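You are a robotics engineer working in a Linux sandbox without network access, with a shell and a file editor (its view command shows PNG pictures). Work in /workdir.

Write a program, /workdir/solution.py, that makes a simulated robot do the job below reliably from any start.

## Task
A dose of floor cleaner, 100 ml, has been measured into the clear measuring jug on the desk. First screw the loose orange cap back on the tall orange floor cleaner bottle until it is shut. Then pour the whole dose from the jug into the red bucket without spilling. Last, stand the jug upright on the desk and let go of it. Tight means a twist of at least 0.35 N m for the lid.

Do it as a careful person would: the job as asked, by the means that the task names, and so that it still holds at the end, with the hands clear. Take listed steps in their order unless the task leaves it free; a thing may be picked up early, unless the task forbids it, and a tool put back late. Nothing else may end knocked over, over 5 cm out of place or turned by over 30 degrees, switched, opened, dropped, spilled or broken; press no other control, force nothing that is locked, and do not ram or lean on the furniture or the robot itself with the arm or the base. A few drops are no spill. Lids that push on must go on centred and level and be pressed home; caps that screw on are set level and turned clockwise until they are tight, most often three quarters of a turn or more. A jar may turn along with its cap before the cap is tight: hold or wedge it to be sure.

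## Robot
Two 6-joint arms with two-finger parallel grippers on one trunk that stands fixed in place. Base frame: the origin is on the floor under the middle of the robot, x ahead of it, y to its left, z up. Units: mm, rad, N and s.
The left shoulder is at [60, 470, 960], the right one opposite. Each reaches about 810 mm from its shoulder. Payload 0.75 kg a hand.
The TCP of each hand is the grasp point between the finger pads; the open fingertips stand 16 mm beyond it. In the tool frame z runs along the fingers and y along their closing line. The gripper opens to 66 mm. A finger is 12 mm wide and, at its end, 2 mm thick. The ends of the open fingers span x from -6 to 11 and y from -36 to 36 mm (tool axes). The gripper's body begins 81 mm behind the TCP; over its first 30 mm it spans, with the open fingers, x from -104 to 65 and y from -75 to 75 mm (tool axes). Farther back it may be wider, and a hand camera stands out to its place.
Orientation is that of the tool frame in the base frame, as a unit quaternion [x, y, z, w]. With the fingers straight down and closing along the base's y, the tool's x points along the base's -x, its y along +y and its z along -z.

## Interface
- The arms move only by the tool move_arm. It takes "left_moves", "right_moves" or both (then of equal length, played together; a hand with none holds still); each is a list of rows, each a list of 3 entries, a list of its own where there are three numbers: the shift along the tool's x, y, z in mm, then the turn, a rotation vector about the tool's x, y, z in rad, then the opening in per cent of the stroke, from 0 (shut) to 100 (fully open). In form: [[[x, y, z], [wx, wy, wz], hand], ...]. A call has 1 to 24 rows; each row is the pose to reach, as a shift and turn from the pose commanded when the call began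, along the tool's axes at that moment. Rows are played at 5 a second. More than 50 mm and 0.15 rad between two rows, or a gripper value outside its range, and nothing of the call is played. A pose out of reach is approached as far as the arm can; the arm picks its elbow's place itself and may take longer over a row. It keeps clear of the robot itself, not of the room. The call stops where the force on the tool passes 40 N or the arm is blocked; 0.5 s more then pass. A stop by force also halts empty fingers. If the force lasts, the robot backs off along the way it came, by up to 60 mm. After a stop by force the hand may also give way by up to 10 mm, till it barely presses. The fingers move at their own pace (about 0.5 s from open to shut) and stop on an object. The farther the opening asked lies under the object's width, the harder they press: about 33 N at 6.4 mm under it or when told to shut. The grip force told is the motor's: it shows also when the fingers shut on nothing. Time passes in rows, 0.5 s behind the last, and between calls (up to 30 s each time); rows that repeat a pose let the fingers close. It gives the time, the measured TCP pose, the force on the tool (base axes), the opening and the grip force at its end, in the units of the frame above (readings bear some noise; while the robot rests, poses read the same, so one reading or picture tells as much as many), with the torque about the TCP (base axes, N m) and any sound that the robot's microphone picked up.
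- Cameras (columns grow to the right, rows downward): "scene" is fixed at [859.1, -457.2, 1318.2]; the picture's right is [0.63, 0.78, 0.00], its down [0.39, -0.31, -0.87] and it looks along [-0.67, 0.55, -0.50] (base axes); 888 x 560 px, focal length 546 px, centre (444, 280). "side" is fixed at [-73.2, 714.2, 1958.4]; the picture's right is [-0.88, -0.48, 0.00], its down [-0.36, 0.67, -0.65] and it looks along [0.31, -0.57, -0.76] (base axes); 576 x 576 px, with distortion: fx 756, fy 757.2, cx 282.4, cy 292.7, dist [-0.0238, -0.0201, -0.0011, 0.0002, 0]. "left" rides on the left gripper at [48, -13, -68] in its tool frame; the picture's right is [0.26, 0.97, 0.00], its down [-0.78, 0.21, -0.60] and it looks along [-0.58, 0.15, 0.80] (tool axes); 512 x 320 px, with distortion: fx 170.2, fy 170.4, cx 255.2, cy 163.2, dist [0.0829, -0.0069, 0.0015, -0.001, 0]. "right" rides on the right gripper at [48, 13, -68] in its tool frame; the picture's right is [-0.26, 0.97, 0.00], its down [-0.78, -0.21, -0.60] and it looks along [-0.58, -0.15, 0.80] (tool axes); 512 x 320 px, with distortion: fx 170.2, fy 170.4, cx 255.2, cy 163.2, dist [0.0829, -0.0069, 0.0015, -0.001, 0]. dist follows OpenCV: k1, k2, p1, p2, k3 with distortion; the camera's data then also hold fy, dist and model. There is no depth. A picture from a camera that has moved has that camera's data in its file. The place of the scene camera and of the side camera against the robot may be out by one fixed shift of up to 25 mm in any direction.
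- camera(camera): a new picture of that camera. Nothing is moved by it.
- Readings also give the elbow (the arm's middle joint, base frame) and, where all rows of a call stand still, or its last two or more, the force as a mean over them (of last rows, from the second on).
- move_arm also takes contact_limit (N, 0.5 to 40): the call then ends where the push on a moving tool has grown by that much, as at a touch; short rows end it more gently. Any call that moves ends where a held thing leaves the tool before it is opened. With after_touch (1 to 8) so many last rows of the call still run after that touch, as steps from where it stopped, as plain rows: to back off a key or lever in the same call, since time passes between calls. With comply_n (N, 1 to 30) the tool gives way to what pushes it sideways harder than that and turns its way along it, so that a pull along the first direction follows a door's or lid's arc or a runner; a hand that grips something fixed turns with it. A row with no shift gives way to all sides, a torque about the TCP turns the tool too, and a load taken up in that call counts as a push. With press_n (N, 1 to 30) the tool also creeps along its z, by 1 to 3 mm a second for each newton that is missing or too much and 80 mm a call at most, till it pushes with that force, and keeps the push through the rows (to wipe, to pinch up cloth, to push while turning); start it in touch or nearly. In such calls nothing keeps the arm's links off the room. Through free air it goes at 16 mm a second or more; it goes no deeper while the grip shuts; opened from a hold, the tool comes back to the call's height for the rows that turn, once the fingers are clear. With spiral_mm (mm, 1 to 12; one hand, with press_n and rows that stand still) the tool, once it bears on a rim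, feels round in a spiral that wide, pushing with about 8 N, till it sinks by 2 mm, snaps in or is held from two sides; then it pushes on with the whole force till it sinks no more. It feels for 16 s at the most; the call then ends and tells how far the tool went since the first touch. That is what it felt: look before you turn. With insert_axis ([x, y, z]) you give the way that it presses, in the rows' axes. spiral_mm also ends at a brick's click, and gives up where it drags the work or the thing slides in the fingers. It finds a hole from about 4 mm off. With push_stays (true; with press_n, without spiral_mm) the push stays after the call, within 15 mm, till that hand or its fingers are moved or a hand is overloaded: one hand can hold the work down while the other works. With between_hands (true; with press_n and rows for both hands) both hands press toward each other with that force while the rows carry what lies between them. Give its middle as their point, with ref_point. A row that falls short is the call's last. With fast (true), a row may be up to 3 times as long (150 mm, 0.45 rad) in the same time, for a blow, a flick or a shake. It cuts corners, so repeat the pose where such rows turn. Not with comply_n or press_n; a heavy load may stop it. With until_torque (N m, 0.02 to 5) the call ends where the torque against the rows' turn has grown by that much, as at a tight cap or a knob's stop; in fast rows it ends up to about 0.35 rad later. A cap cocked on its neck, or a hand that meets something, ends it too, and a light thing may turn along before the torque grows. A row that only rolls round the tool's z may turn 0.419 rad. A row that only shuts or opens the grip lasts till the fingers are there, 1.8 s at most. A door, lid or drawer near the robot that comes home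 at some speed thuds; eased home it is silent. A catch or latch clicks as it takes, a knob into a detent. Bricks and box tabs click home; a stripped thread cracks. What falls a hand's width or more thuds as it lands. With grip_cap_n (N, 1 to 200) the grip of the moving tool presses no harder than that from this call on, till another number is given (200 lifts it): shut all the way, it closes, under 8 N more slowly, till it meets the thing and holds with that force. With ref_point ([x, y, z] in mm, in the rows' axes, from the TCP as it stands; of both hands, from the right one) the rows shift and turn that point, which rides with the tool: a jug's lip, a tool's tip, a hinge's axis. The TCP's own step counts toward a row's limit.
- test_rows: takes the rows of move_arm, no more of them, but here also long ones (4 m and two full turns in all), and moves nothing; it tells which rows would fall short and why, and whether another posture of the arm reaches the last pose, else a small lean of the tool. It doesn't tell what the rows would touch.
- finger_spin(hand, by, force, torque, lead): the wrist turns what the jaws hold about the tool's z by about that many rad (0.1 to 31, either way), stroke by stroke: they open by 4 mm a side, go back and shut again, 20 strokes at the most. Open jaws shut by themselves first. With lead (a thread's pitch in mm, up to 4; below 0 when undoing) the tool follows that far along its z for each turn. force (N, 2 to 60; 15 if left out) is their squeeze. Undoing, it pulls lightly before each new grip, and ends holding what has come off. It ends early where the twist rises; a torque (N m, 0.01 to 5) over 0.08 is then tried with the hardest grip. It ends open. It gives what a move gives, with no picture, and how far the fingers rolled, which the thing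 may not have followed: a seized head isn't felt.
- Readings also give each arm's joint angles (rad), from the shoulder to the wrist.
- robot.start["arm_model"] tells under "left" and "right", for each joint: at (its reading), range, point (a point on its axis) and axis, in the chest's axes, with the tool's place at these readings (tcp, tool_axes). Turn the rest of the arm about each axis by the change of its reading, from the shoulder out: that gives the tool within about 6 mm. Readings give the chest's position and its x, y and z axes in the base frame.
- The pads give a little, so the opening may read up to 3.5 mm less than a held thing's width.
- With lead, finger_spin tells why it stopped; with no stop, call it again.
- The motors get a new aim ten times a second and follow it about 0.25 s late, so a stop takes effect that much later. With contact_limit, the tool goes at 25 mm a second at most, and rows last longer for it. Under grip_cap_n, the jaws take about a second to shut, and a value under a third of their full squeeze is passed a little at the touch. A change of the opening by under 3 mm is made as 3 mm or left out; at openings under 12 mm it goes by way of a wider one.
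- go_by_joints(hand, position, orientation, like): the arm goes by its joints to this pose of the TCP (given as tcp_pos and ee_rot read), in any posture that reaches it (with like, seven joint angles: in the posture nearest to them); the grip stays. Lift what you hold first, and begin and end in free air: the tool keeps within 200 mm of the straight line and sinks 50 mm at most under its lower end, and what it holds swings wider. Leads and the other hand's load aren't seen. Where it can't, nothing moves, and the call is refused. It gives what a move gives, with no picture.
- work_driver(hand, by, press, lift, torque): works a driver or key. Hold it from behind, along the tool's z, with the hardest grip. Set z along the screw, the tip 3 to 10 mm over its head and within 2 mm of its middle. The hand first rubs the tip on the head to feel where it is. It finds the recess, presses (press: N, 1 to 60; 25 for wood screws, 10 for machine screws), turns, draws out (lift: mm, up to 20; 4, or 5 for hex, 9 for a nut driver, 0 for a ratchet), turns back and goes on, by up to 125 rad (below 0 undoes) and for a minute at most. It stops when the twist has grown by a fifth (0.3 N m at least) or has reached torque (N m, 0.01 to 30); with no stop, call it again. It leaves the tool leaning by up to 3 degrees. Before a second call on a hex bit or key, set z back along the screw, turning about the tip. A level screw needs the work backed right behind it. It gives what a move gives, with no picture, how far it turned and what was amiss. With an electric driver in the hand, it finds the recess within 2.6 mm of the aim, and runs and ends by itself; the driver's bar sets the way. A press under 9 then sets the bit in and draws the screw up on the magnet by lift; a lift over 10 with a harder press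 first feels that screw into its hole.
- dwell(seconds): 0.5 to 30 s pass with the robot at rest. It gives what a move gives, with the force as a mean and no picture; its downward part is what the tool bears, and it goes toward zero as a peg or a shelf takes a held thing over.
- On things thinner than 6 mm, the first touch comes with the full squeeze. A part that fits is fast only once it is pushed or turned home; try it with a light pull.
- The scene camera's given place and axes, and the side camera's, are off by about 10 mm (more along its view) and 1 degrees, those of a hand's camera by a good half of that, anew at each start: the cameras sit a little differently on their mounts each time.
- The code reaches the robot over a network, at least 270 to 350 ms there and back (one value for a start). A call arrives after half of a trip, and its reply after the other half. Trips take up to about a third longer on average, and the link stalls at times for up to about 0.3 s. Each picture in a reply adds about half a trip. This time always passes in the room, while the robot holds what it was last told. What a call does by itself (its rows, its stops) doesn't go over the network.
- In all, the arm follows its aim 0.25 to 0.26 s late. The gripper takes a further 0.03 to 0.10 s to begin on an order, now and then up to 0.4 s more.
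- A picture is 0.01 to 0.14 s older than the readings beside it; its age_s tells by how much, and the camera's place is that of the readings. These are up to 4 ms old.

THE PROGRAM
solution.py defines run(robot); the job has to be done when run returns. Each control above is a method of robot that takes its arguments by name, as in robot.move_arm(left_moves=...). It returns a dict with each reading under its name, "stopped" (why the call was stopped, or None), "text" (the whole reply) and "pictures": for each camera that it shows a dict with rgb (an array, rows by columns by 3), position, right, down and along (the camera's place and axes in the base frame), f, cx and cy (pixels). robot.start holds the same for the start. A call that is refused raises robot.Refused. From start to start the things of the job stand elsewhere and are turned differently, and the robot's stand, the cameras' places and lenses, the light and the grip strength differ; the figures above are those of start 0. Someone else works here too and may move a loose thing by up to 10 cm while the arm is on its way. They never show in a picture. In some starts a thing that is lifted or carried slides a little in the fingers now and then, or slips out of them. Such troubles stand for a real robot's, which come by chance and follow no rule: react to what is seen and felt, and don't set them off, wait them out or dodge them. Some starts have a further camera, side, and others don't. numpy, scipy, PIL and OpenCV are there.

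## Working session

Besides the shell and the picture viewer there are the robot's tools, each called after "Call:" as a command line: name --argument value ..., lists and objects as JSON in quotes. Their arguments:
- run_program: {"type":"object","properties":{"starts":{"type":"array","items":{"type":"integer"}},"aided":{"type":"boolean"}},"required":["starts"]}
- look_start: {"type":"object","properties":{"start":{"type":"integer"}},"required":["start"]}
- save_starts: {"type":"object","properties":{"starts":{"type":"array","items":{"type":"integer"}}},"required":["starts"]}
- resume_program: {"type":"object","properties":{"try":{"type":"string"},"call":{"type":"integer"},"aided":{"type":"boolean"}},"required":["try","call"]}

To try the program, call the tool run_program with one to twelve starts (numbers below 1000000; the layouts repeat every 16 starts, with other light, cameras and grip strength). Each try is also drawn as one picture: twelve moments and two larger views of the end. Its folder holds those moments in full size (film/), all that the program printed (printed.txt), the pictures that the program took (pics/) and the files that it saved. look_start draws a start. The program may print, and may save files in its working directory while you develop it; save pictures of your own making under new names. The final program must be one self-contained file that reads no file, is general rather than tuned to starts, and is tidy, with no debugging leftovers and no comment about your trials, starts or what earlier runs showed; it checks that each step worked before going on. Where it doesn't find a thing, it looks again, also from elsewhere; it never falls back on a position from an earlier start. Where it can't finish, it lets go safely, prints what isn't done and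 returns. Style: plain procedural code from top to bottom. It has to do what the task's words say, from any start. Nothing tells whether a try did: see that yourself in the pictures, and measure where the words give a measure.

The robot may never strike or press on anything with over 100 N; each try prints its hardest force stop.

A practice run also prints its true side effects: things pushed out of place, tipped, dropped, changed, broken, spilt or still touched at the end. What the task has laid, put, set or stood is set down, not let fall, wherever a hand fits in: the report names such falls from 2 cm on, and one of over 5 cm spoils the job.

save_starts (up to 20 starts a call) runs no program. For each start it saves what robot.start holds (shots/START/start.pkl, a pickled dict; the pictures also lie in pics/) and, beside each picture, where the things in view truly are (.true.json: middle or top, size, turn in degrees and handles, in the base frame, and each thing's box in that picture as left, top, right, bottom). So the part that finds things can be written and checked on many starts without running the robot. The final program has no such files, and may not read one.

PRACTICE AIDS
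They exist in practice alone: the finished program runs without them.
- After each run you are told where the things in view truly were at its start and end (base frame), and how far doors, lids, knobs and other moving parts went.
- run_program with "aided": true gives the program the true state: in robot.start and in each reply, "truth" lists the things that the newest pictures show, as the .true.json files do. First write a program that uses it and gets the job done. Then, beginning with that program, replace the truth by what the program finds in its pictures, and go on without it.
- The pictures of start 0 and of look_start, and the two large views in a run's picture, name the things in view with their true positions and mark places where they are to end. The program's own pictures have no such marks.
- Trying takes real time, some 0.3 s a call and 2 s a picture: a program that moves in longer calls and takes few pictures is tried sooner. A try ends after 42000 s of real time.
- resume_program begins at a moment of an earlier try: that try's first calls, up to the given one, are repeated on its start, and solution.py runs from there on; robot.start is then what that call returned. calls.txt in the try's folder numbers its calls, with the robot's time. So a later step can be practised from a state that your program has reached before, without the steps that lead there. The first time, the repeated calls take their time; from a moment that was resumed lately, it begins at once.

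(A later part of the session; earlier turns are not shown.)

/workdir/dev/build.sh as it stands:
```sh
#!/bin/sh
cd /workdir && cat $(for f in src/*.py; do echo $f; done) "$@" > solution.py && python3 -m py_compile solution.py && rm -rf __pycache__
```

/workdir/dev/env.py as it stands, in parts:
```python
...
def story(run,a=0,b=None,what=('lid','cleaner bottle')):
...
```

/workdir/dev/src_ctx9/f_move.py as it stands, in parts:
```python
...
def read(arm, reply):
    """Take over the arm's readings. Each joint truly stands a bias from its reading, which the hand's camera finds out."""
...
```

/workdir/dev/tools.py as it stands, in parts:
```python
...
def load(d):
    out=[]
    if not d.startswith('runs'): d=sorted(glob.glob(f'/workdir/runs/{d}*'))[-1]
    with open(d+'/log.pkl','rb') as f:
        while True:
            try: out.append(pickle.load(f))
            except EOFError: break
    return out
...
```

```bash
cd /workdir && cat > /tmp/a.py <<'E'
exec(open('dev/env.py').read())
for r in ('103','104','101'):
    L=load('runs/039_start'+r); print(r)
    for i,(n,kw,o) in enumerate(L):
        if n=='move_arm' and 'until_torque' in kw: print('  ',i,o['right_tcp_pos'],'Tz',o['right_wrist_torque'],'grip',o['right_grip_force'],'w',o['right_gripper_width'],'Lw',o['left_gripper_width'],(o['stopped'] or '')[:120], [s for s in o['text'].split('\n') if 'sound' in s.lower()])
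E
python3 /tmp/a.py
```

```text
103
   116 [446.9, -79.4, 983.4] Tz [-0.01, 0.08, 0.03] grip 33.1 w 38.5 Lw 46.0  []
   121 [446.6, -79.6, 976.6] Tz [0.14, -0.57, 0.09] grip 33.0 w 38.0 Lw 46.0  []
   126 [446.3, -80.3, 978.3] Tz [-0.27, -0.16, 0.04] grip 33.1 w 37.7 Lw 45.5  []
   131 [446.1, -80.7, 978.6] Tz [0.24, -0.27, -0.07] grip 32.9 w 38.5 Lw 44.7 stopped in row 23 (right hand): the torque grew by the amount asked; the commanded pose is now the measured one []
   136 [445.5, -80.4, 979.5] Tz [0.0, -0.08, -0.25] grip 33.0 w 38.0 Lw 45.0 stopped in row 4 (right hand): the torque grew by the amount asked; the commanded pose is now the measured one []
104
   161 [447.4, -95.5, 985.7] Tz [-0.3, 0.2, 0.09] grip 33.1 w 38.1 Lw 43.9  []
   166 [446.5, -96.4, 982.3] Tz [0.11, -0.22, -0.34] grip 33.0 w 37.6 Lw 43.7 stopped in row 23 (right hand): the torque grew by the amount asked; the commanded pose is now the measured one []
   171 [446.6, -96.0, 983.2] Tz [0.2, -0.31, -0.44] grip 32.7 w 37.6 Lw 43.7 stopped in row 4 (right hand): the torque grew by the amount asked; the commanded pose is now the measured one []
101
   108 [425.3, -118.6, 983.2] Tz [-0.77, 0.35, 0.06] grip 33.3 w 38.1 Lw 42.6  []
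   113 [423.8, -118.5, 980.6] Tz [-0.14, 0.42, 0.54] grip 33.2 w 37.6 Lw 42.4  []
   118 [426.0, -120.7, 981.1] Tz [-0.24, 0.3, -0.48] grip 32.3 w 37.8 Lw 42.6 stopped in row 3 (right hand): the torque grew by the amount asked; the commanded pose is now the measured one []
```

View /workdir/runs/039_start103/film.png

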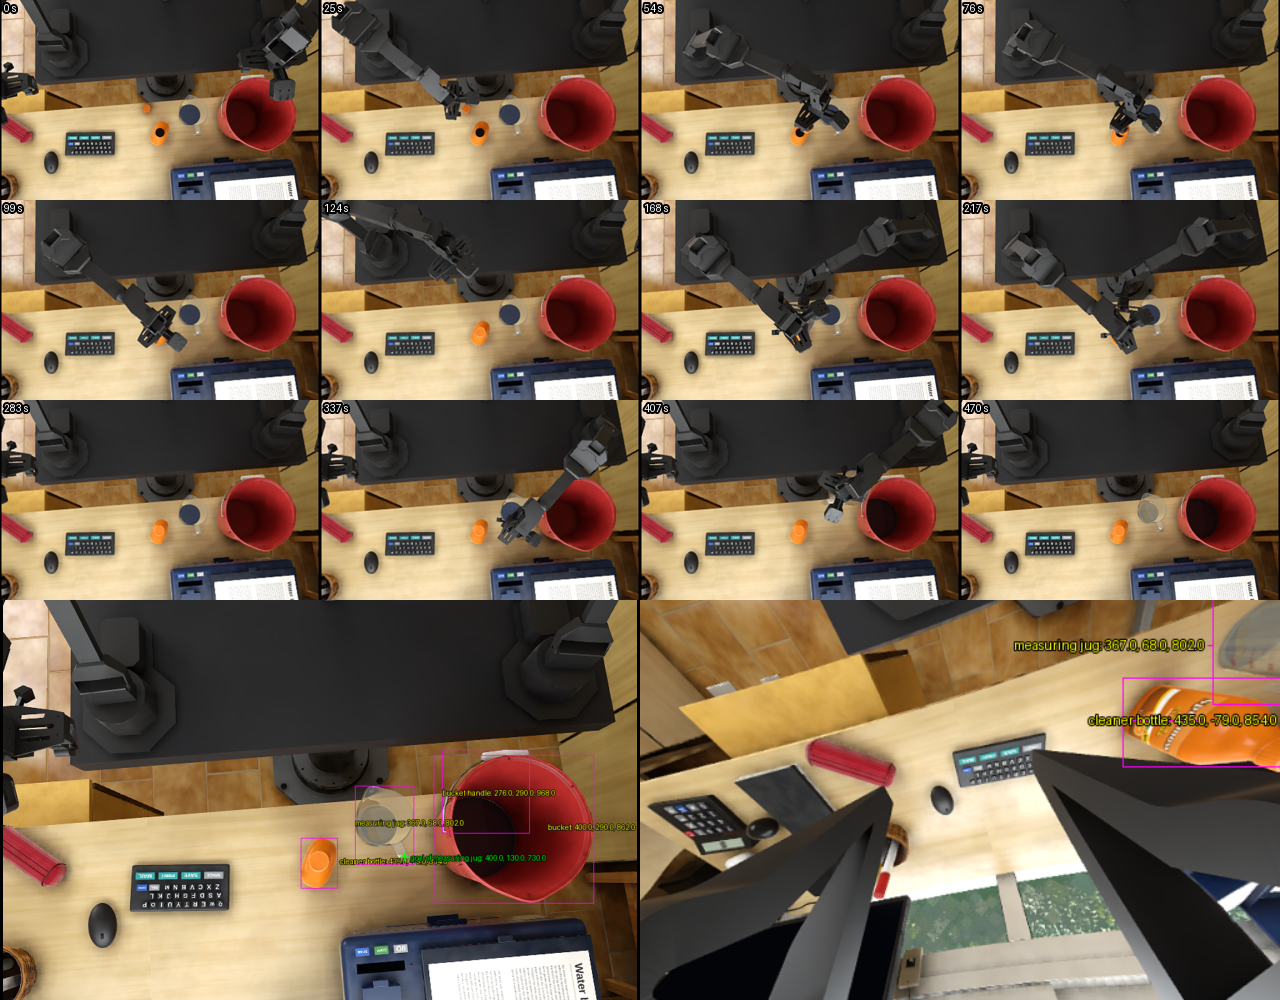

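```bash
cd /workdir; cat dev/twist.py; sed -n 108,142p runs/039_start103/calls.txt | cut -c1-160
```

```text
exec(open('/workdir/dev/env.py').read())
for run in sys.argv[1:]:
    L=load(run); out=[]; rel=None
    for i,(n,kw,o) in enumerate(L):
        if n in('refused','camera','start') or 'until_torque' not in kw: continue
        def tr(o):
            T={t['name']:t for t in o.get('truth') or []}
            return (T['lid']['yaw'],T['cleaner bottle']['yaw'],T['lid']['centre'][2]) if 'lid' in T and 'cleaner bottle' in T else (np.nan,)*3
        p=L[i-1][2]; a,b=tr(p),tr(o)
        if not out:
            az=np.degrees(heading(Rotation.from_quat(p['left_ee_rot']).as_matrix()[:,2])); out.append('F%.0f ask %.0f'%(p['left_grip_force'],(az-a[1]+90)%180-90))
        out.append('| L%.0f>%.0f R%.0f>%.0f hand %.2f cap %.2f bot %.2f%s z%.0f'%(p['left_gripper_width'],o['left_gripper_width'],p['right_gripper_width'],o['right_gripper_width'],o['right_joint angles'][6]-p['right_joint angles'][6],-wrap(np.radians(b[0]-a[0]-b[1]+a[1])),-wrap(np.radians(b[1]-a[1])),'!' if o['stopped'] else '',b[2]))
    print(run[5:],' '.join(out))
108 179.0 s move_arm
109 180.3 s move_arm
110 181.5 s move_arm
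111 182.8 s move_arm
112 184.4 s move_arm
113 185.7 s move_arm
114 187.6 s move_arm
115 188.8 s move_arm
116 194.4 s move_arm
117 196.3 s move_arm
118 201.5 s move_arm
119 203.4 s move_arm
120 204.4 s move_arm
121 210.1 s move_arm
122 211.9 s move_arm
123 217.0 s move_arm
124 218.8 s move_arm
125 219.9 s move_arm
126 225.6 s move_arm
127 227.5 s move_arm
128 232.6 s move_arm
129 234.4 s move_arm
130 235.5 s move_arm
131 241.4 s move_arm
132 243.2 s move_arm
133 247.9 s move_arm
134 249.8 s move_arm
135 250.8 s move_arm
136 252.4 s move_arm
137 254.2 s move_arm
138 255.5 s move_arm
139 257.1 s move_arm
140 259.1 s move_arm
141 264.7 s move_arm
142 267.6 s move_arm
```

Call:
run_program --starts '[103]' --aided true

```text
start 103: the program ran to its end; ended at 455 s after 234 calls; force stops 1, the hardest at 40 N; side effects: none; picture: runs/040_start103/film.png
truly, at the start (base frame, mm): cleaner bottle middle [442.0, -78.0, 854.0], turned -29.0 degrees; measuring jug middle [379.0, 69.0, 802.0], turned 9.0 degrees; bucket middle [400.0, 290.0, 862.0], turned -90.0 degrees; office desk top [400.0, 130.0, 730.0], turned -90.0 degrees; bucket handle middle [276.0, 290.0, 968.0], turned to 93.0 degrees (shut 93.0, open -93.0); keyboard mail key middle [428.0, -476.0, 746.0], slid to -0.0 (shut 0.0, open 2.0); keyboard print key middle [431.0, -424.0, 746.0], slid to -0.0 (shut 0.0, open 2.0); keyboard enter key middle [453.0, -484.0, 746.0], slid to -0.0 (shut 0.0, open 2.0); keyboard back key middle [455.0, -456.0, 746.0], slid to -0.0 (shut 0.0, open 2.0); keyboard m key middle [457.0, -427.0, 746.0], slid to -0.0 (shut 0.0, open 2.0); keyboard save key middle [435.0, -372.0, 746.0], slid to -0.0 (shut 0.0, open 2.0); keyboard n key middle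 [458.0, -408.0, 746.0], slid to -0.0 (shut 0.0, open 2.0); printer power key middle [607.0, 60.0, 922.0], slid to -0.0 (shut 0.0, open 2.0); keyboard l key middle [474.0, -462.0, 746.0], slid to -0.0 (shut 0.0, open 2.0); keyboard k key middle [475.0, -443.0, 746.0], slid to -0.0 (shut 0.0, open 2.0); keyboard b key middle [460.0, -389.0, 746.0], slid to -0.0 (shut 0.0, open 2.0)
truly, at the end (base frame, mm): cleaner bottle middle [438.0, -81.0, 854.0], turned -26.0 degrees; measuring jug middle [361.0, 71.0, 802.0], turned 20.0 degrees; bucket middle [400.0, 290.0, 862.0], turned -90.0 degrees; office desk top [400.0, 130.0, 730.0], turned -90.0 degrees; bucket handle middle [276.0, 290.0, 968.0], turned to 93.0 degrees (shut 93.0, open -93.0)
truly, parts that move: bucket handle turns from 93 (shut) to -93 (open) degrees: 93 at the start, 93 to 93 on the way, 93 at the end; keyboard mail key slides from 0 (shut) to 2 (open) mm: -0 at the start, -0 to -0 on the way, -0 at the end; keyboard print key slides from 0 (shut) to 2 (open) mm: -0 at the start, -0 to -0 on the way, -0 at the end; keyboard enter key slides from 0 (shut) to 2 (open) mm: -0 at the start, -0 to -0 on the way, -0 at the end; keyboard back key slides from 0 (shut) to 2 (open) mm: -0 at the start, -0 to -0 on the way, -0 at the end; keyboard m key slides from 0 (shut) to 2 (open) mm: -0 at the start, -0 to -0 on the way, -0 at the end; keyboard save key slides from 0 (shut) to 2 (open) mm: -0 at the start, -0 to -0 on the way, -0 at the end; keyboard n key slides from 0 (shut) to 2 (open) mm: -0 at the start, -0 to -0 on the way, -0 at the end
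 cap#21 w38.0; f11 u18 s-0 z985 t26; f9 u1 s1 z973 t1; hook True #67
 2.39 2.39 !126 the force on the tool ; 1.14 0.15! jug#170 w4.7; 1/-0.045 -3/-0.041 -3/0.003 -12/0.050 -7/-0.024 -12/-0.115 f10;The cap is tight, the dose is in the bucket and the jug stands on the desk.
```

```bash
cd /workdir && python3 dev/twist.py runs/040_start103 runs/038_start* runs/037_start*; cat > /tmp/a.py <<'E'
exec(open('dev/env.py').read())
story('runs/040_start103',104,142)
L=load('runs/040_start103'); print(L[126][2]['text'][:900])
E
python3 /tmp/a.py
```

```text
040_start103 F31 ask 16 | L45>45 R38>38 hand 2.39 cap 2.39 bot -0.00 z972 | L45>45 R38>38 hand 2.39 cap 2.37 bot 0.02 z971 | L45>45 R38>38 hand 1.14 cap 1.13 bot -0.00! z970 | L44>45 R38>38 hand 0.15 cap 0.12 bot -0.00! z970
038_start17 F30 ask -2 | L41>41 R38>38 hand 2.39 cap 2.37 bot -0.00 z971 | L41>40 R38>38 hand 2.27 cap 2.18 bot 0.05! z970 | L40>40 R38>38 hand 0.05 cap 0.05 bot -0.00! z970
038_start18 F29 ask -0 | L44>44 R38>38 hand 2.39 cap 2.41 bot -0.00 z971 | L44>44 R38>38 hand 2.36 cap 2.34 bot -0.00 z970 | L44>43 R38>38 hand 0.20 cap 0.12 bot 0.07! z970
038_start22 F30 ask -10 | L45>45 R38>38 hand 2.39 cap 2.39 bot -0.00 z971 | L44>44 R38>38 hand 2.27 cap 2.18 bot 0.07! z970 | L44>44 R38>38 hand 0.07 cap 0.03 bot 0.02! z970
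038_start26 F33 ask -5 | L44>44 R38>38 hand 2.39 cap 2.37 bot -0.00 z972 | L44>44 R38>38 hand 2.36 cap 2.34 bot 0.03 z971 | L44>44 R38>38 hand 0.26 cap 0.19 bot 0.05! z970
038_start28 F31 ask -0 | L38>38 R38>38 hand 2.39 cap 2.39 bot -0.00 z972 | L37>37 R37>37 hand 1.47 cap 1.47 bot 0.02! z971 | L37>37 R38>38 hand 1.02 cap 1.01 bot -0.00! z971 | L37>37 R39>38 hand 0.07 cap 0.05 bot 0.02! z970
038_start29 F24 ask -3 | L44>44 R38>38 hand 2.39 cap 2.37 bot -0.00 z972 | L44>44 R39>38 hand 2.37 cap 2.15 bot 0.10 z970 | L44>44 R39>38 hand 0.32 cap 0.07 bot -0.00! z970
038_start36 F30 ask -5 | L43>43 R38>38 hand 2.39 cap 2.37 bot 0.02 z972 | L43>43 R39>39 hand 2.36 cap 2.36 bot -0.00 z970 | L43>43 R38>38 hand 0.18 cap 0.14 bot 0.03! z970
038_start41 F29 ask 5 | L42>42 R38>38 hand 2.39 cap 2.22 bot -0.00 z973 | L41>41 R38>38 hand 2.39 cap 2.37 bot -0.00 z971 | L41>41 R38>38 hand 1.03 cap 0.94 bot 0.07! z970 | L40>40 R38>38 hand 0.12 cap 0.09 bot 0.02! z970
037_start17 F29 ask -3 | L41>41 R38>38 hand 2.39 cap 2.37 bot 0.02 z971 | L41>40 R38>38 hand 2.28 cap 2.22 bot 0.03! z970 | L40>40 R38>38 hand 0.07 cap 0.02 bot -0.00! z970
037_start18 
037_start19 F33 ask 13 | L44>44 R38>38 hand 2.39 cap 2.39 bot -0.00 z971 | L44>43 R38>38 hand 2.22 cap 2.22 bot -0.00! z970 | L44>44 R38>38 hand 0.05 cap 0.05 bot -0.00! z970
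037_start20 F27 ask -5 | L45>45 R38>38 hand 2.39 cap 2.39 bot -0.00 z972 | L45>45 R38>38 hand 2.36 cap 2.36 bot -0.00 z971 | L45>44 R38>38 hand 0.26 cap 0.09 bot 0.07! z970
037_start21 F32 ask -4 | L44>44 R38>38 hand 2.39 cap 2.39 bot -0.00 z971 | L44>44 R38>38 hand 2.26 cap 2.20 bot 0.02! z970 | L44>44 R38>38 hand 0.06 cap 0.02 bot 0.02! z970
037_start23 F28 ask 17 | L47>46 R39>38 hand 2.40 cap 2.39 bot -0.00 z971 | L46>46 R38>38 hand 2.16 cap 2.20 bot -0.02! z970 | L46>46 R38>38 hand 0.11 cap 0.12 bot -0.00! z970
037_start27 F21 ask -2 | L43>43 R38>38 hand 2.39 cap 2.39 bot -0.00 z972 | L43>43 R39>39 hand 2.36 cap 2.36 bot -0.00 z970 | L43>43 R38>38 hand 0.18 cap 0.16 bot 0.02! z970
037_start30 F33 ask 8 | L44>44 R38>38 hand 2.39 cap 2.39 bot -0.00 z972 | L44>44 R38>38 hand 2.19 cap 2.20 bot 0.02! z971 | L44>44 R38>38 hand 0.06 cap 0.07 bot -0.00! z971
104 cam r lid [443,-78,973] y-128.0 t0 bot [443,-78,854] y-28.0 t0
105 R3 [448,-82,992] [-16,-16,-7] q2 0.53 w66  lid [443,-78,973] y-128.0 t0 bot [443,-78,854] y-28.0 t0
106 R2 [449,-81,991] [-4,-5,1] q2 0.50 w66  lid [443,-78,973] y-128.0 t0 bot [443,-78,854] y-28.0 t0
107 R2 [450,-81,993] [-15,-16,-10] q2 0.49 w66  lid [443,-79,973] y-128.0 t0 bot [443,-78,854] y-28.0 t0
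108 R2 [449,-79,988] [21,24,8] q2 0.51 w66  lid [443,-79,973] y-128.0 t0 bot [443,-78,854] y-28.0 t0
109 R2 [446,-82,990] [8,8,-1] q2 0.53 w66  lid [443,-79,973] y-128.0 t0 bot [443,-78,854] y-28.0 t0
110 R2 [449,-81,996] [-21,-23,-11] q2 0.48 w66  lid [443,-79,973] y-128.0 t0 bot [443,-78,854] y-28.0 t0
111 R5 [448,-82,980] [-22,-22,-9] q2 0.53 w66  lid [443,-79,973] y-128.0 t0 bot [443,-78,854] y-28.0 t0
112 R2 [449,-80,974] [7,8,3] q2 0.54 w66  lid [443,-79,973] y-128.0 t0 bot [443,-78,854] y-28.0 t0
113 R2 [448,-80,982] [23,25,7] q2 0.51 w66  lid [443,-79,973] y-128.0 t0 bot [443,-79,854] y-28.0 t0
114 R4 [448,-81,986] [-11,-10,-10] q2 0.51 w38  lid [443,-79,977] y-128.0 t0 bot [442,-80,854] y-28.0 t0
115 R1 [448,-79,982] [19,22,14] q2 0.53 w38  lid [443,-79,973] y-128.0 t0 bot [442,-80,854] y-27.0 t0
116 R24 [448,-81,981] [16,17,11] q2 0.54 w38  lid [442,-80,972] y95.0 t0 bot [442,-80,854] y-27.0 t0
117 R4 [448,-81,980] [6,7,3] q2 0.55 w56  lid [442,-80,972] y94.0 t0 bot [442,-80,854] y-27.0 t0
118 R22 [448,-81,981] [14,14,7] q2 0.54 w56  lid [442,-80,972] y94.0 t0 bot [442,-80,854] y-27.0 t0
119 R4 [447,-81,980] [9,9,5] q2 0.56 w38  lid [442,-80,972] y94.0 t0 bot [442,-80,854] y-26.0 t0
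120 R1 [448,-81,980] [-1,1,-1] q2 0.55 w38  lid [442,-80,972] y94.0 t0 bot [442,-80,854] y-26.0 t0
121 R24 [448,-82,979] [-24,-26,-8] q2 0.54 w38  lid [442,-81,971] y-43.0 t1 bot [441,-80,855] y-27.0 t1
122 R4 [448,-80,978] [16,17,7] q2 0.55 w56  lid [442,-80,971] y-43.0 t1 bot [441,-80,855] y-26.0 t1
123 R21 [448,-81,977] [1,2,0] q2 0.55 w56  lid [443,-80,971] y-43.0 t1 bot [441,-80,855] y-26.0 t1
124 R4 [448,-81,977] [14,14,7] q2 0.55 w38  lid [443,-80,971] y-43.0 t1 bot [441,-80,855] y-26.0 t1
125 R1 [448,-81,978] [-24,-26,-18] q2 0.55 w38  lid [442,-80,971] y-43.0 t1 bot [441,-80,854] y-26.0 t1
126 R24 [448,-82,977] [-14,-15,-3] q2 0.53 w38 STOP lid [442,-81,970] y-108.0 t2 bot [439,-81,855] y-26.0 t2
127 R4 [447,-82,974] [-14,-15,-9] q2 0.54 w56  lid [442,-81,970] y-108.0 t1 bot [439,-81,855] y-26.0 t1
128 R11 [448,-82,976] [-18,-19,-9] q2 0.53 w56  lid [442,-81,970] y-108.0 t1 bot [439,-81,855] y-26.0 t1
129 R4 [448,-82,976] [-2,-4,0] q2 0.53 w38  lid [442,-81,970] y-108.0 t1 bot [439,-81,855] y-26.0 t1
130 R1 [448,-81,976] [9,9,4] q2 0.53 w38  lid [443,-80,970] y-108.0 t1 bot [440,-81,855] y-26.0 t1
131 R24 [448,-81,976] [-17,-18,-4] q2 0.53 w38 STOP lid [442,-80,970] y-115.0 t1 bot [440,-81,855] y-26.0 t1
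132 R4 [448,-80,975] [14,15,7] q2 0.53 w56  lid [442,-80,970] y-115.0 t1 bot [440,-81,855] y-26.0 t1
133 R3 [448,-82,980] [-21,-22,-10] q2 0.52 w56  lid [442,-80,970] y-115.0 t1 bot [440,-81,855] y-26.0 t1
134 R4 [448,-81,981] [-18,-19,-8] q2 0.52 w56  lid [442,-80,970] y-115.0 t1 bot [440,-81,855] y-26.0 t1
135 R4 [449,-78,1052] [4,5,-3] q2 0.51 w56  lid [442,-80,970] y-115.0 t1 bot [440,-81,855] y-26.0 t1
136 R24 [340,-399,1176] [8,4,5] q2 1.37 w56  lid [442,-81,970] y-115.0 t1 bot [440,-81,855] y-26.0 t1
137 R10 [248,-464,1171] [9,2,9] q2 1.65 w56  lid [442,-81,970] y-115.0 t1 bot [440,-81,855] y-26.0 t1
138 R4 [247,-464,1171] [6,1,4] q2 1.65 w66  lid [442,-81,970] y-115.0 t1 bot [440,-81,855] y-26.0 t1
139 L4 [436,-81,934] [-1,1,1] q2 1.12 w66  lid [438,-81,969] y-115.0 t0 bot [438,-81,854] y-26.0 t0
140 L4 [360,-69,938] [6,-20,-7] q2 1.33 w66  lid [438,-81,969] y-115.0 t0 bot [438,-81,854] y-26.0 t0
141 L24 [428,340,1150] [11,-10,6] q2 1.48 w66  bot [438,-81,854] y-26.0 t0
t: 225.3
left_tcp_pos: [435.5, -81.3, 933.0]
left_ee_rot: [0.722, -0.076, 0.685, 0.064]
left_force: [2.7, -3.7, 1.3]
left_wrist_torque: [0.09, 0.26, -0.06]
left_gripper_width: 44.7
left_grip_force: 28.6
left_joint angles: [1.232, 0.949, 0.0, 1.115, -1.794, 1.075, -1.047]
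left_elbow: [152.0, 206.9, 1086.1]
right_tcp_pos: [448.3, -82.3, 977.3]
right_ee_rot: [-0.386, 0.922, -0.047, -0.002]
right_force: [-14.4, -15.4, -3.1]
right_wrist_torque: [0.27, -0.29, -0.13]
right_gripper_width: 37.7
right_grip_force: 32.9
right_joint angles: [0.815, 0.841, 0.0, 0.527, -0.087, 1.817, 0.003]
right_elbow: [240.0, -278.0, 1116.1]
right joints allow a turn about the tool's z of: [2.967, -2.967]
chest position: [-0.0, 0.1, 960.2]
chest axes: [[1.0, 0.0, 0.0], [0.0, 1.0, 0.0], [0.0, 0.0, 1.0]]
stops so far: 1, the hardest at 40 N
stopped in row 13 (right hand): the force on the tool passed its limit at 40 N 
```

```bash
cd /workdir && dev/build.sh && python3 - <<'E'
import ast,re,collections
s=open('solution.py').read(); t=ast.parse(s)
names=collections.Counter(n.id for n in ast.walk(t) if isinstance(n,ast.Name) and isinstance(n.ctx,ast.Load))
for n in t.body:
    if isinstance(n,ast.FunctionDef) and not names[n.name]: print('unused fn',n.name)
    if isinstance(n,ast.Assign):
        for x in ast.walk(n):
            if isinstance(x,ast.Name) and isinstance(x.ctx,ast.Store) and not names[x.id]: print('unused const',x.id)
    if isinstance(n,(ast.Import,ast.ImportFrom)):
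        for a in n.names:
            if not names[a.asname or a.name]: print('unused import',a.name)
for f in ast.walk(t):
    if isinstance(f,ast.FunctionDef):
        loads={n.id for n in ast.walk(f) if isinstance(n,ast.Name) and isinstance(n.ctx,ast.Load)}
        for v in {n.id for n in ast.walk(f) if isinstance(n,ast.Name) and isinstance(n.ctx,ast.Store)}|{a.arg for a in f.args.args}:
            if v not in loads and v!='_': print('unused local',f.name,v)
for k in 'orange labelled red blue warm navy redness dark haze'.split(): print(k,len(re.findall("'%s'"%k,s)),end='; ')
print()
L=s.split('\n'); print(len(L),[(w,sum(len(l)>w for l in L)) for w in (120,125,130,135,140)])
print([n.name for n in t.body if isinstance(n,ast.FunctionDef) and not ast.get_docstring(n) and n.end_lineno-n.lineno>7])
for i,l in enumerate(L):
    if len(l)>125: print(i+1,len(l),l)
E
```

```text
unused fn run
unused local stand_jug right
orange 1; labelled 2; red 1; blue 3; warm 3; navy 1; redness 1; dark 5; haze 1; 
1463 [(120, 59), (125, 35), (130, 17), (135, 6), (140, 3)]
['project', 'pick_cap', 'put_cap_on', 'hold_bottle', 'pour_dose', 'run']
192 139 JUG_INSIDE = np.array([p for p in product(range(-57, 58, 3), range(-57, 58, 3), range(4, 100, 3)) if np.hypot(*p[:2]) < 47 + 0.075 * p[2]])
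219 135     """For each shift of a thing from its spot: how well its colour fills its outline and ends there, and how much of it is in view."""
274 127     Gives the fix, its covariance, the spots and, for each thing, the shares of its edges that are in view and that matched."""
292 139                 uv, per_mm = project(seen, where(x, k, points)), view['focal'][0] / np.linalg.norm(where(x, k, points) - seen['p'], axis=1)
324 131             shift = solve(lambda shift: misses(shift) * weight / (0.2 * span), shift, np.zeros(3), np.eye(3) * (reach / 3) ** 2)[0]
356 141         weight = np.minimum(np.linalg.norm(along, axis=2) / (4 * scale), 1) * sample(clear, places[0]) * sample(view['clear'], places).min(0)
386 141             return sum(np.sqrt(matched) for _, matched in shares.values()) - 0.02 * fix @ np.linalg.solve(doubt, fix), fix, left_over, fitted
392 127     """Find the known things near their spots, which tells where the camera truly is, and the wanted ones anywhere on the desk.
395 132     tips = [(0, 0, 0)] + [(0.045, 0, 0), (-0.045, 0, 0), (0, 0.045, 0), (0, -0.045, 0)] * int(doubt[3, 3] + doubt[4, 4] > 0.03 ** 2)
511 126              jug=[(0, (0, JUG_HEIGHT), (49, 61)), (58, (0, JUG_HEIGHT), (0, 14)), (-70, (135,), (12,)), (-90, (133,), (12,))],
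515 127 # Each stage of the pour: the jug's tilt and heading in degrees, and how far its lip is short of and above the bucket's middle.
517 128 # Stages of hooking the cap over the neck: how far its low edge is from the middle of the neck's top and above it, and its tilt.
518 127 HOOK = ABOVE, TOUCHING, HOOKED, DRAWN, LEVEL = (28, 8, 0.44), (28, -9.5, 0.44), (28, -5.5, 0.44), (9, -5.5, 0.44), (9, -9, 0.0)
562 129     enough = min(37, clearance(hand, start, balls, things, other, leaving=True), clearance(hand, goal, balls, things, other)) - 2
687 128     """The room that is left for the rest of the job once the bottle is shifted, and the shift with the turn that this takes."""
694 132         room = min(room, *(gap.min() - 4 for name, gap in gaps(np.vstack(swept), things).items() if name not in ('desk', 'bottle')))
701 131     """The shortest shift of the bottle that leaves room to pick up the cap, to screw it on with both hands and to take the jug."""
718 138     for pours, side, lean in product(np.radians([46, -46, 68, -68, 90, -90, 112, -112, 132, -132]), (1, -1), (0, 0.2, -0.2, 0.36, -0.36)):
720 142         grips.append(dict(p=at_height(-55.5 * toward(pours), JUG_GRIP) - 5 * R[:, 0], R=R, pours=pours, cost=2 * abs(pours) + 20 * abs(lean)))
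747 135         lip = at_height(bucket, DESK + BUCKET_HEIGHT + above + 8 * abs(grip['pours'])) - short * toward(azimuth) - 25 * toward(outward)
797 129         way = straight('left', *(shifted(take, spot, share * shift, HOVER['jug']) for share in (0, 1)), there, backed(there, 75))
816 131         arm = dict(robot=robot, hand=hand, things=things, memory=memory, grip=100.0, load=None, bias=np.zeros(6), doubt=BIAS_DOUBT,
817 130                    mount=np.zeros(6), backdrops=[robot.start['pictures'][hand]['rgb']] if hand in robot.start['pictures'] else [],
920 128     """Follow a joint path through free air. With the elbow nearly straight, friction alone can stop a call; then it goes on."""
957 133     """Sink in short steps until the hand stays behind for longer than friction holds it. False if it gets down to lowest instead."""
993 127         back, middle, front = np.array([[8.9, s * (h + 1.9), 12.4], [8.9, s * (h + 0.15), 12.4], [-0.9, s * (h + 0.15), 12.4]])
994 129         for a, b, n in ((back + [6.6, s * 11.7, -30], back, 24), (middle, front, 12), (front, front + [-9.9, s * 2.4, -30], 24)):
1013 134         fits.append((np.mean((np.abs(misses(mount)) < 0.7) & (weight > 0)) - 0.01 * np.sum(mount ** 2 / np.diag(MOUNT_DOUBT)), mount))
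1033 132     finger = np.array([[-0.9, 0, 12.4], [8.9, 0, 12.4], [8.9, 2, 12.4], [22, 25, -48], [-21, 5, -48], [28, 5, -48], [-21, 25, -48]])
1104 128     """Find these things with the fixed cameras. Then look at them from above with each hand, from several places if need be."""
1121 131         travel(right, lookout(right, spots[0] if spots and attempt < 4 else np.array([380.0, 200.0 * (attempt % 3) - 280]), aside))
1138 126     """Close in along the tool's axis on the pose that pose_at gives for a thing's spot, looking and correcting on the way."""
1188 128     way = [q for q in load['trail'][::-1] if np.linalg.norm(forward(arm['hand'], q)[0] - load['home'][0]) > HOVER[load['name']]]
1335 126     """Take the cap, turn it clockwise, let go and turn the hand back. Gives how far it went and whether the twist stopped it.
1428 127     """Put back what the hand holds, or just open it, and park the arm. What cannot be brought back is set down where it is."""
```

```bash
cd /workdir && dev/build.sh && awk 'length>120 && length<=125 {print NR": "$0}' solution.py
```

```text
295:                 facts.append([np.full(len(uv), k), sample(view['clear'], uv), weight, np.hypot(0.15 * span, 0.5 * per_mm)])
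312:     """How far the bottle's dark mouth, seen from close by, is from where these points have it. None if it is not there."""
355:         ridge = np.where(on_liquid, np.minimum(np.abs(left), np.abs(right)) * (left * right > 0), np.minimum(left, right))
365:     return wrap(HEADINGS[votes.argmax()] + apart @ weight / weight.sum()), votes.max() - votes[np.abs(apart) > 0.4].max()
369:     """Search and fit the things, beginning with the camera tipped by so much. Gives the match and what find_things gives."""
383:         match = {name: matched / max(in_view, 0.2 if name in known else 0.4) for name, (in_view, matched) in shares.items()}
426:     """Joint angles for a row of poses, with the elbow up and the wrist bent down. Too far gives an overstretched elbow."""
549:     The fingers may touch what is named in fingers_at, and go right into the jug. A path that is leaving a tight place is
553:     found = [(gap - radii)[:, touching.get(name, 0):] for name, gap in gaps(centres, things).items() if name not in skip]
555:         apart = cdist(centres.reshape(-1, 3), other[0].reshape(-1, 3)).reshape(-1, len(radii), len(other[0]), len(other[1]))
557:     return min(400 * joint_room(np.atleast_2d(path)), *(gap.min() + leaving * max(0, 15 - gap[0].min()) for gap in found))
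615:     """The hand's pose that has the cap's edge so far ahead of and above the neck's top, and the cap tilted down that way."""
663:     return at_height(spot, DESK + SHOULDER_GRIP), hand_down(hold['azimuth'], np.pi / 2 - hold['dip']) @ rot_z(hold['roll'])
669:     The fingers must close across the oval's thin way, or they ride up; the open bottle can still be turned to suit them."""
693:         swept = [standing(BOTTLE_RINGS[k][::4], things['bottle'] + share * shift) for k in (1, 3) for share in (0.3, 0.6, 1)]
768:                 cost = abs(turn) + np.hypot(*back) / 25 + share + 30 * max(0, 0.25 - joint_room(path)) + 8 * stretch(path)
769:                 options.append((clearance('left', path, balls, without(things, 'jug'), leaving=True), cost, (carry, pour)))
778:         options.append((clearance('left', path, hand_balls(JUG_OPENING), things, fingers_at=('jug',)), grip['cost'], grip))
827:     """Take over the arm's readings. Each joint truly stands a bias from its reading, which the hand's camera finds out."""
1027:     picture = dict(picture, position=arm['p'] + turn @ np.subtract(picture['position'], arm['reply'][hand + '_tcp_pos']),
1053:     view = hidden_by(hand_view(arm), [carried(arm, part) for part in SOLIDS[arm['load']['name']]] if arm['load'] else [], 0)
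1064:     arm.update(bias=arm['bias'] + gain @ fix, aim=arm['aim'] + gain @ fix, doubt=doubt - gain @ (before - after) @ gain.T)
1342:     before, rows = right['q'][5], [[[0, 0, 0.45 * roll], [0, 0, roll], 0] for roll in np.linspace(0, turn, 25)[1:].tolist()]
1383:     """Look at the jug in the hand. Gives how low the dose lies, which tells of a slide, and how blue the jug's floor is."""
```

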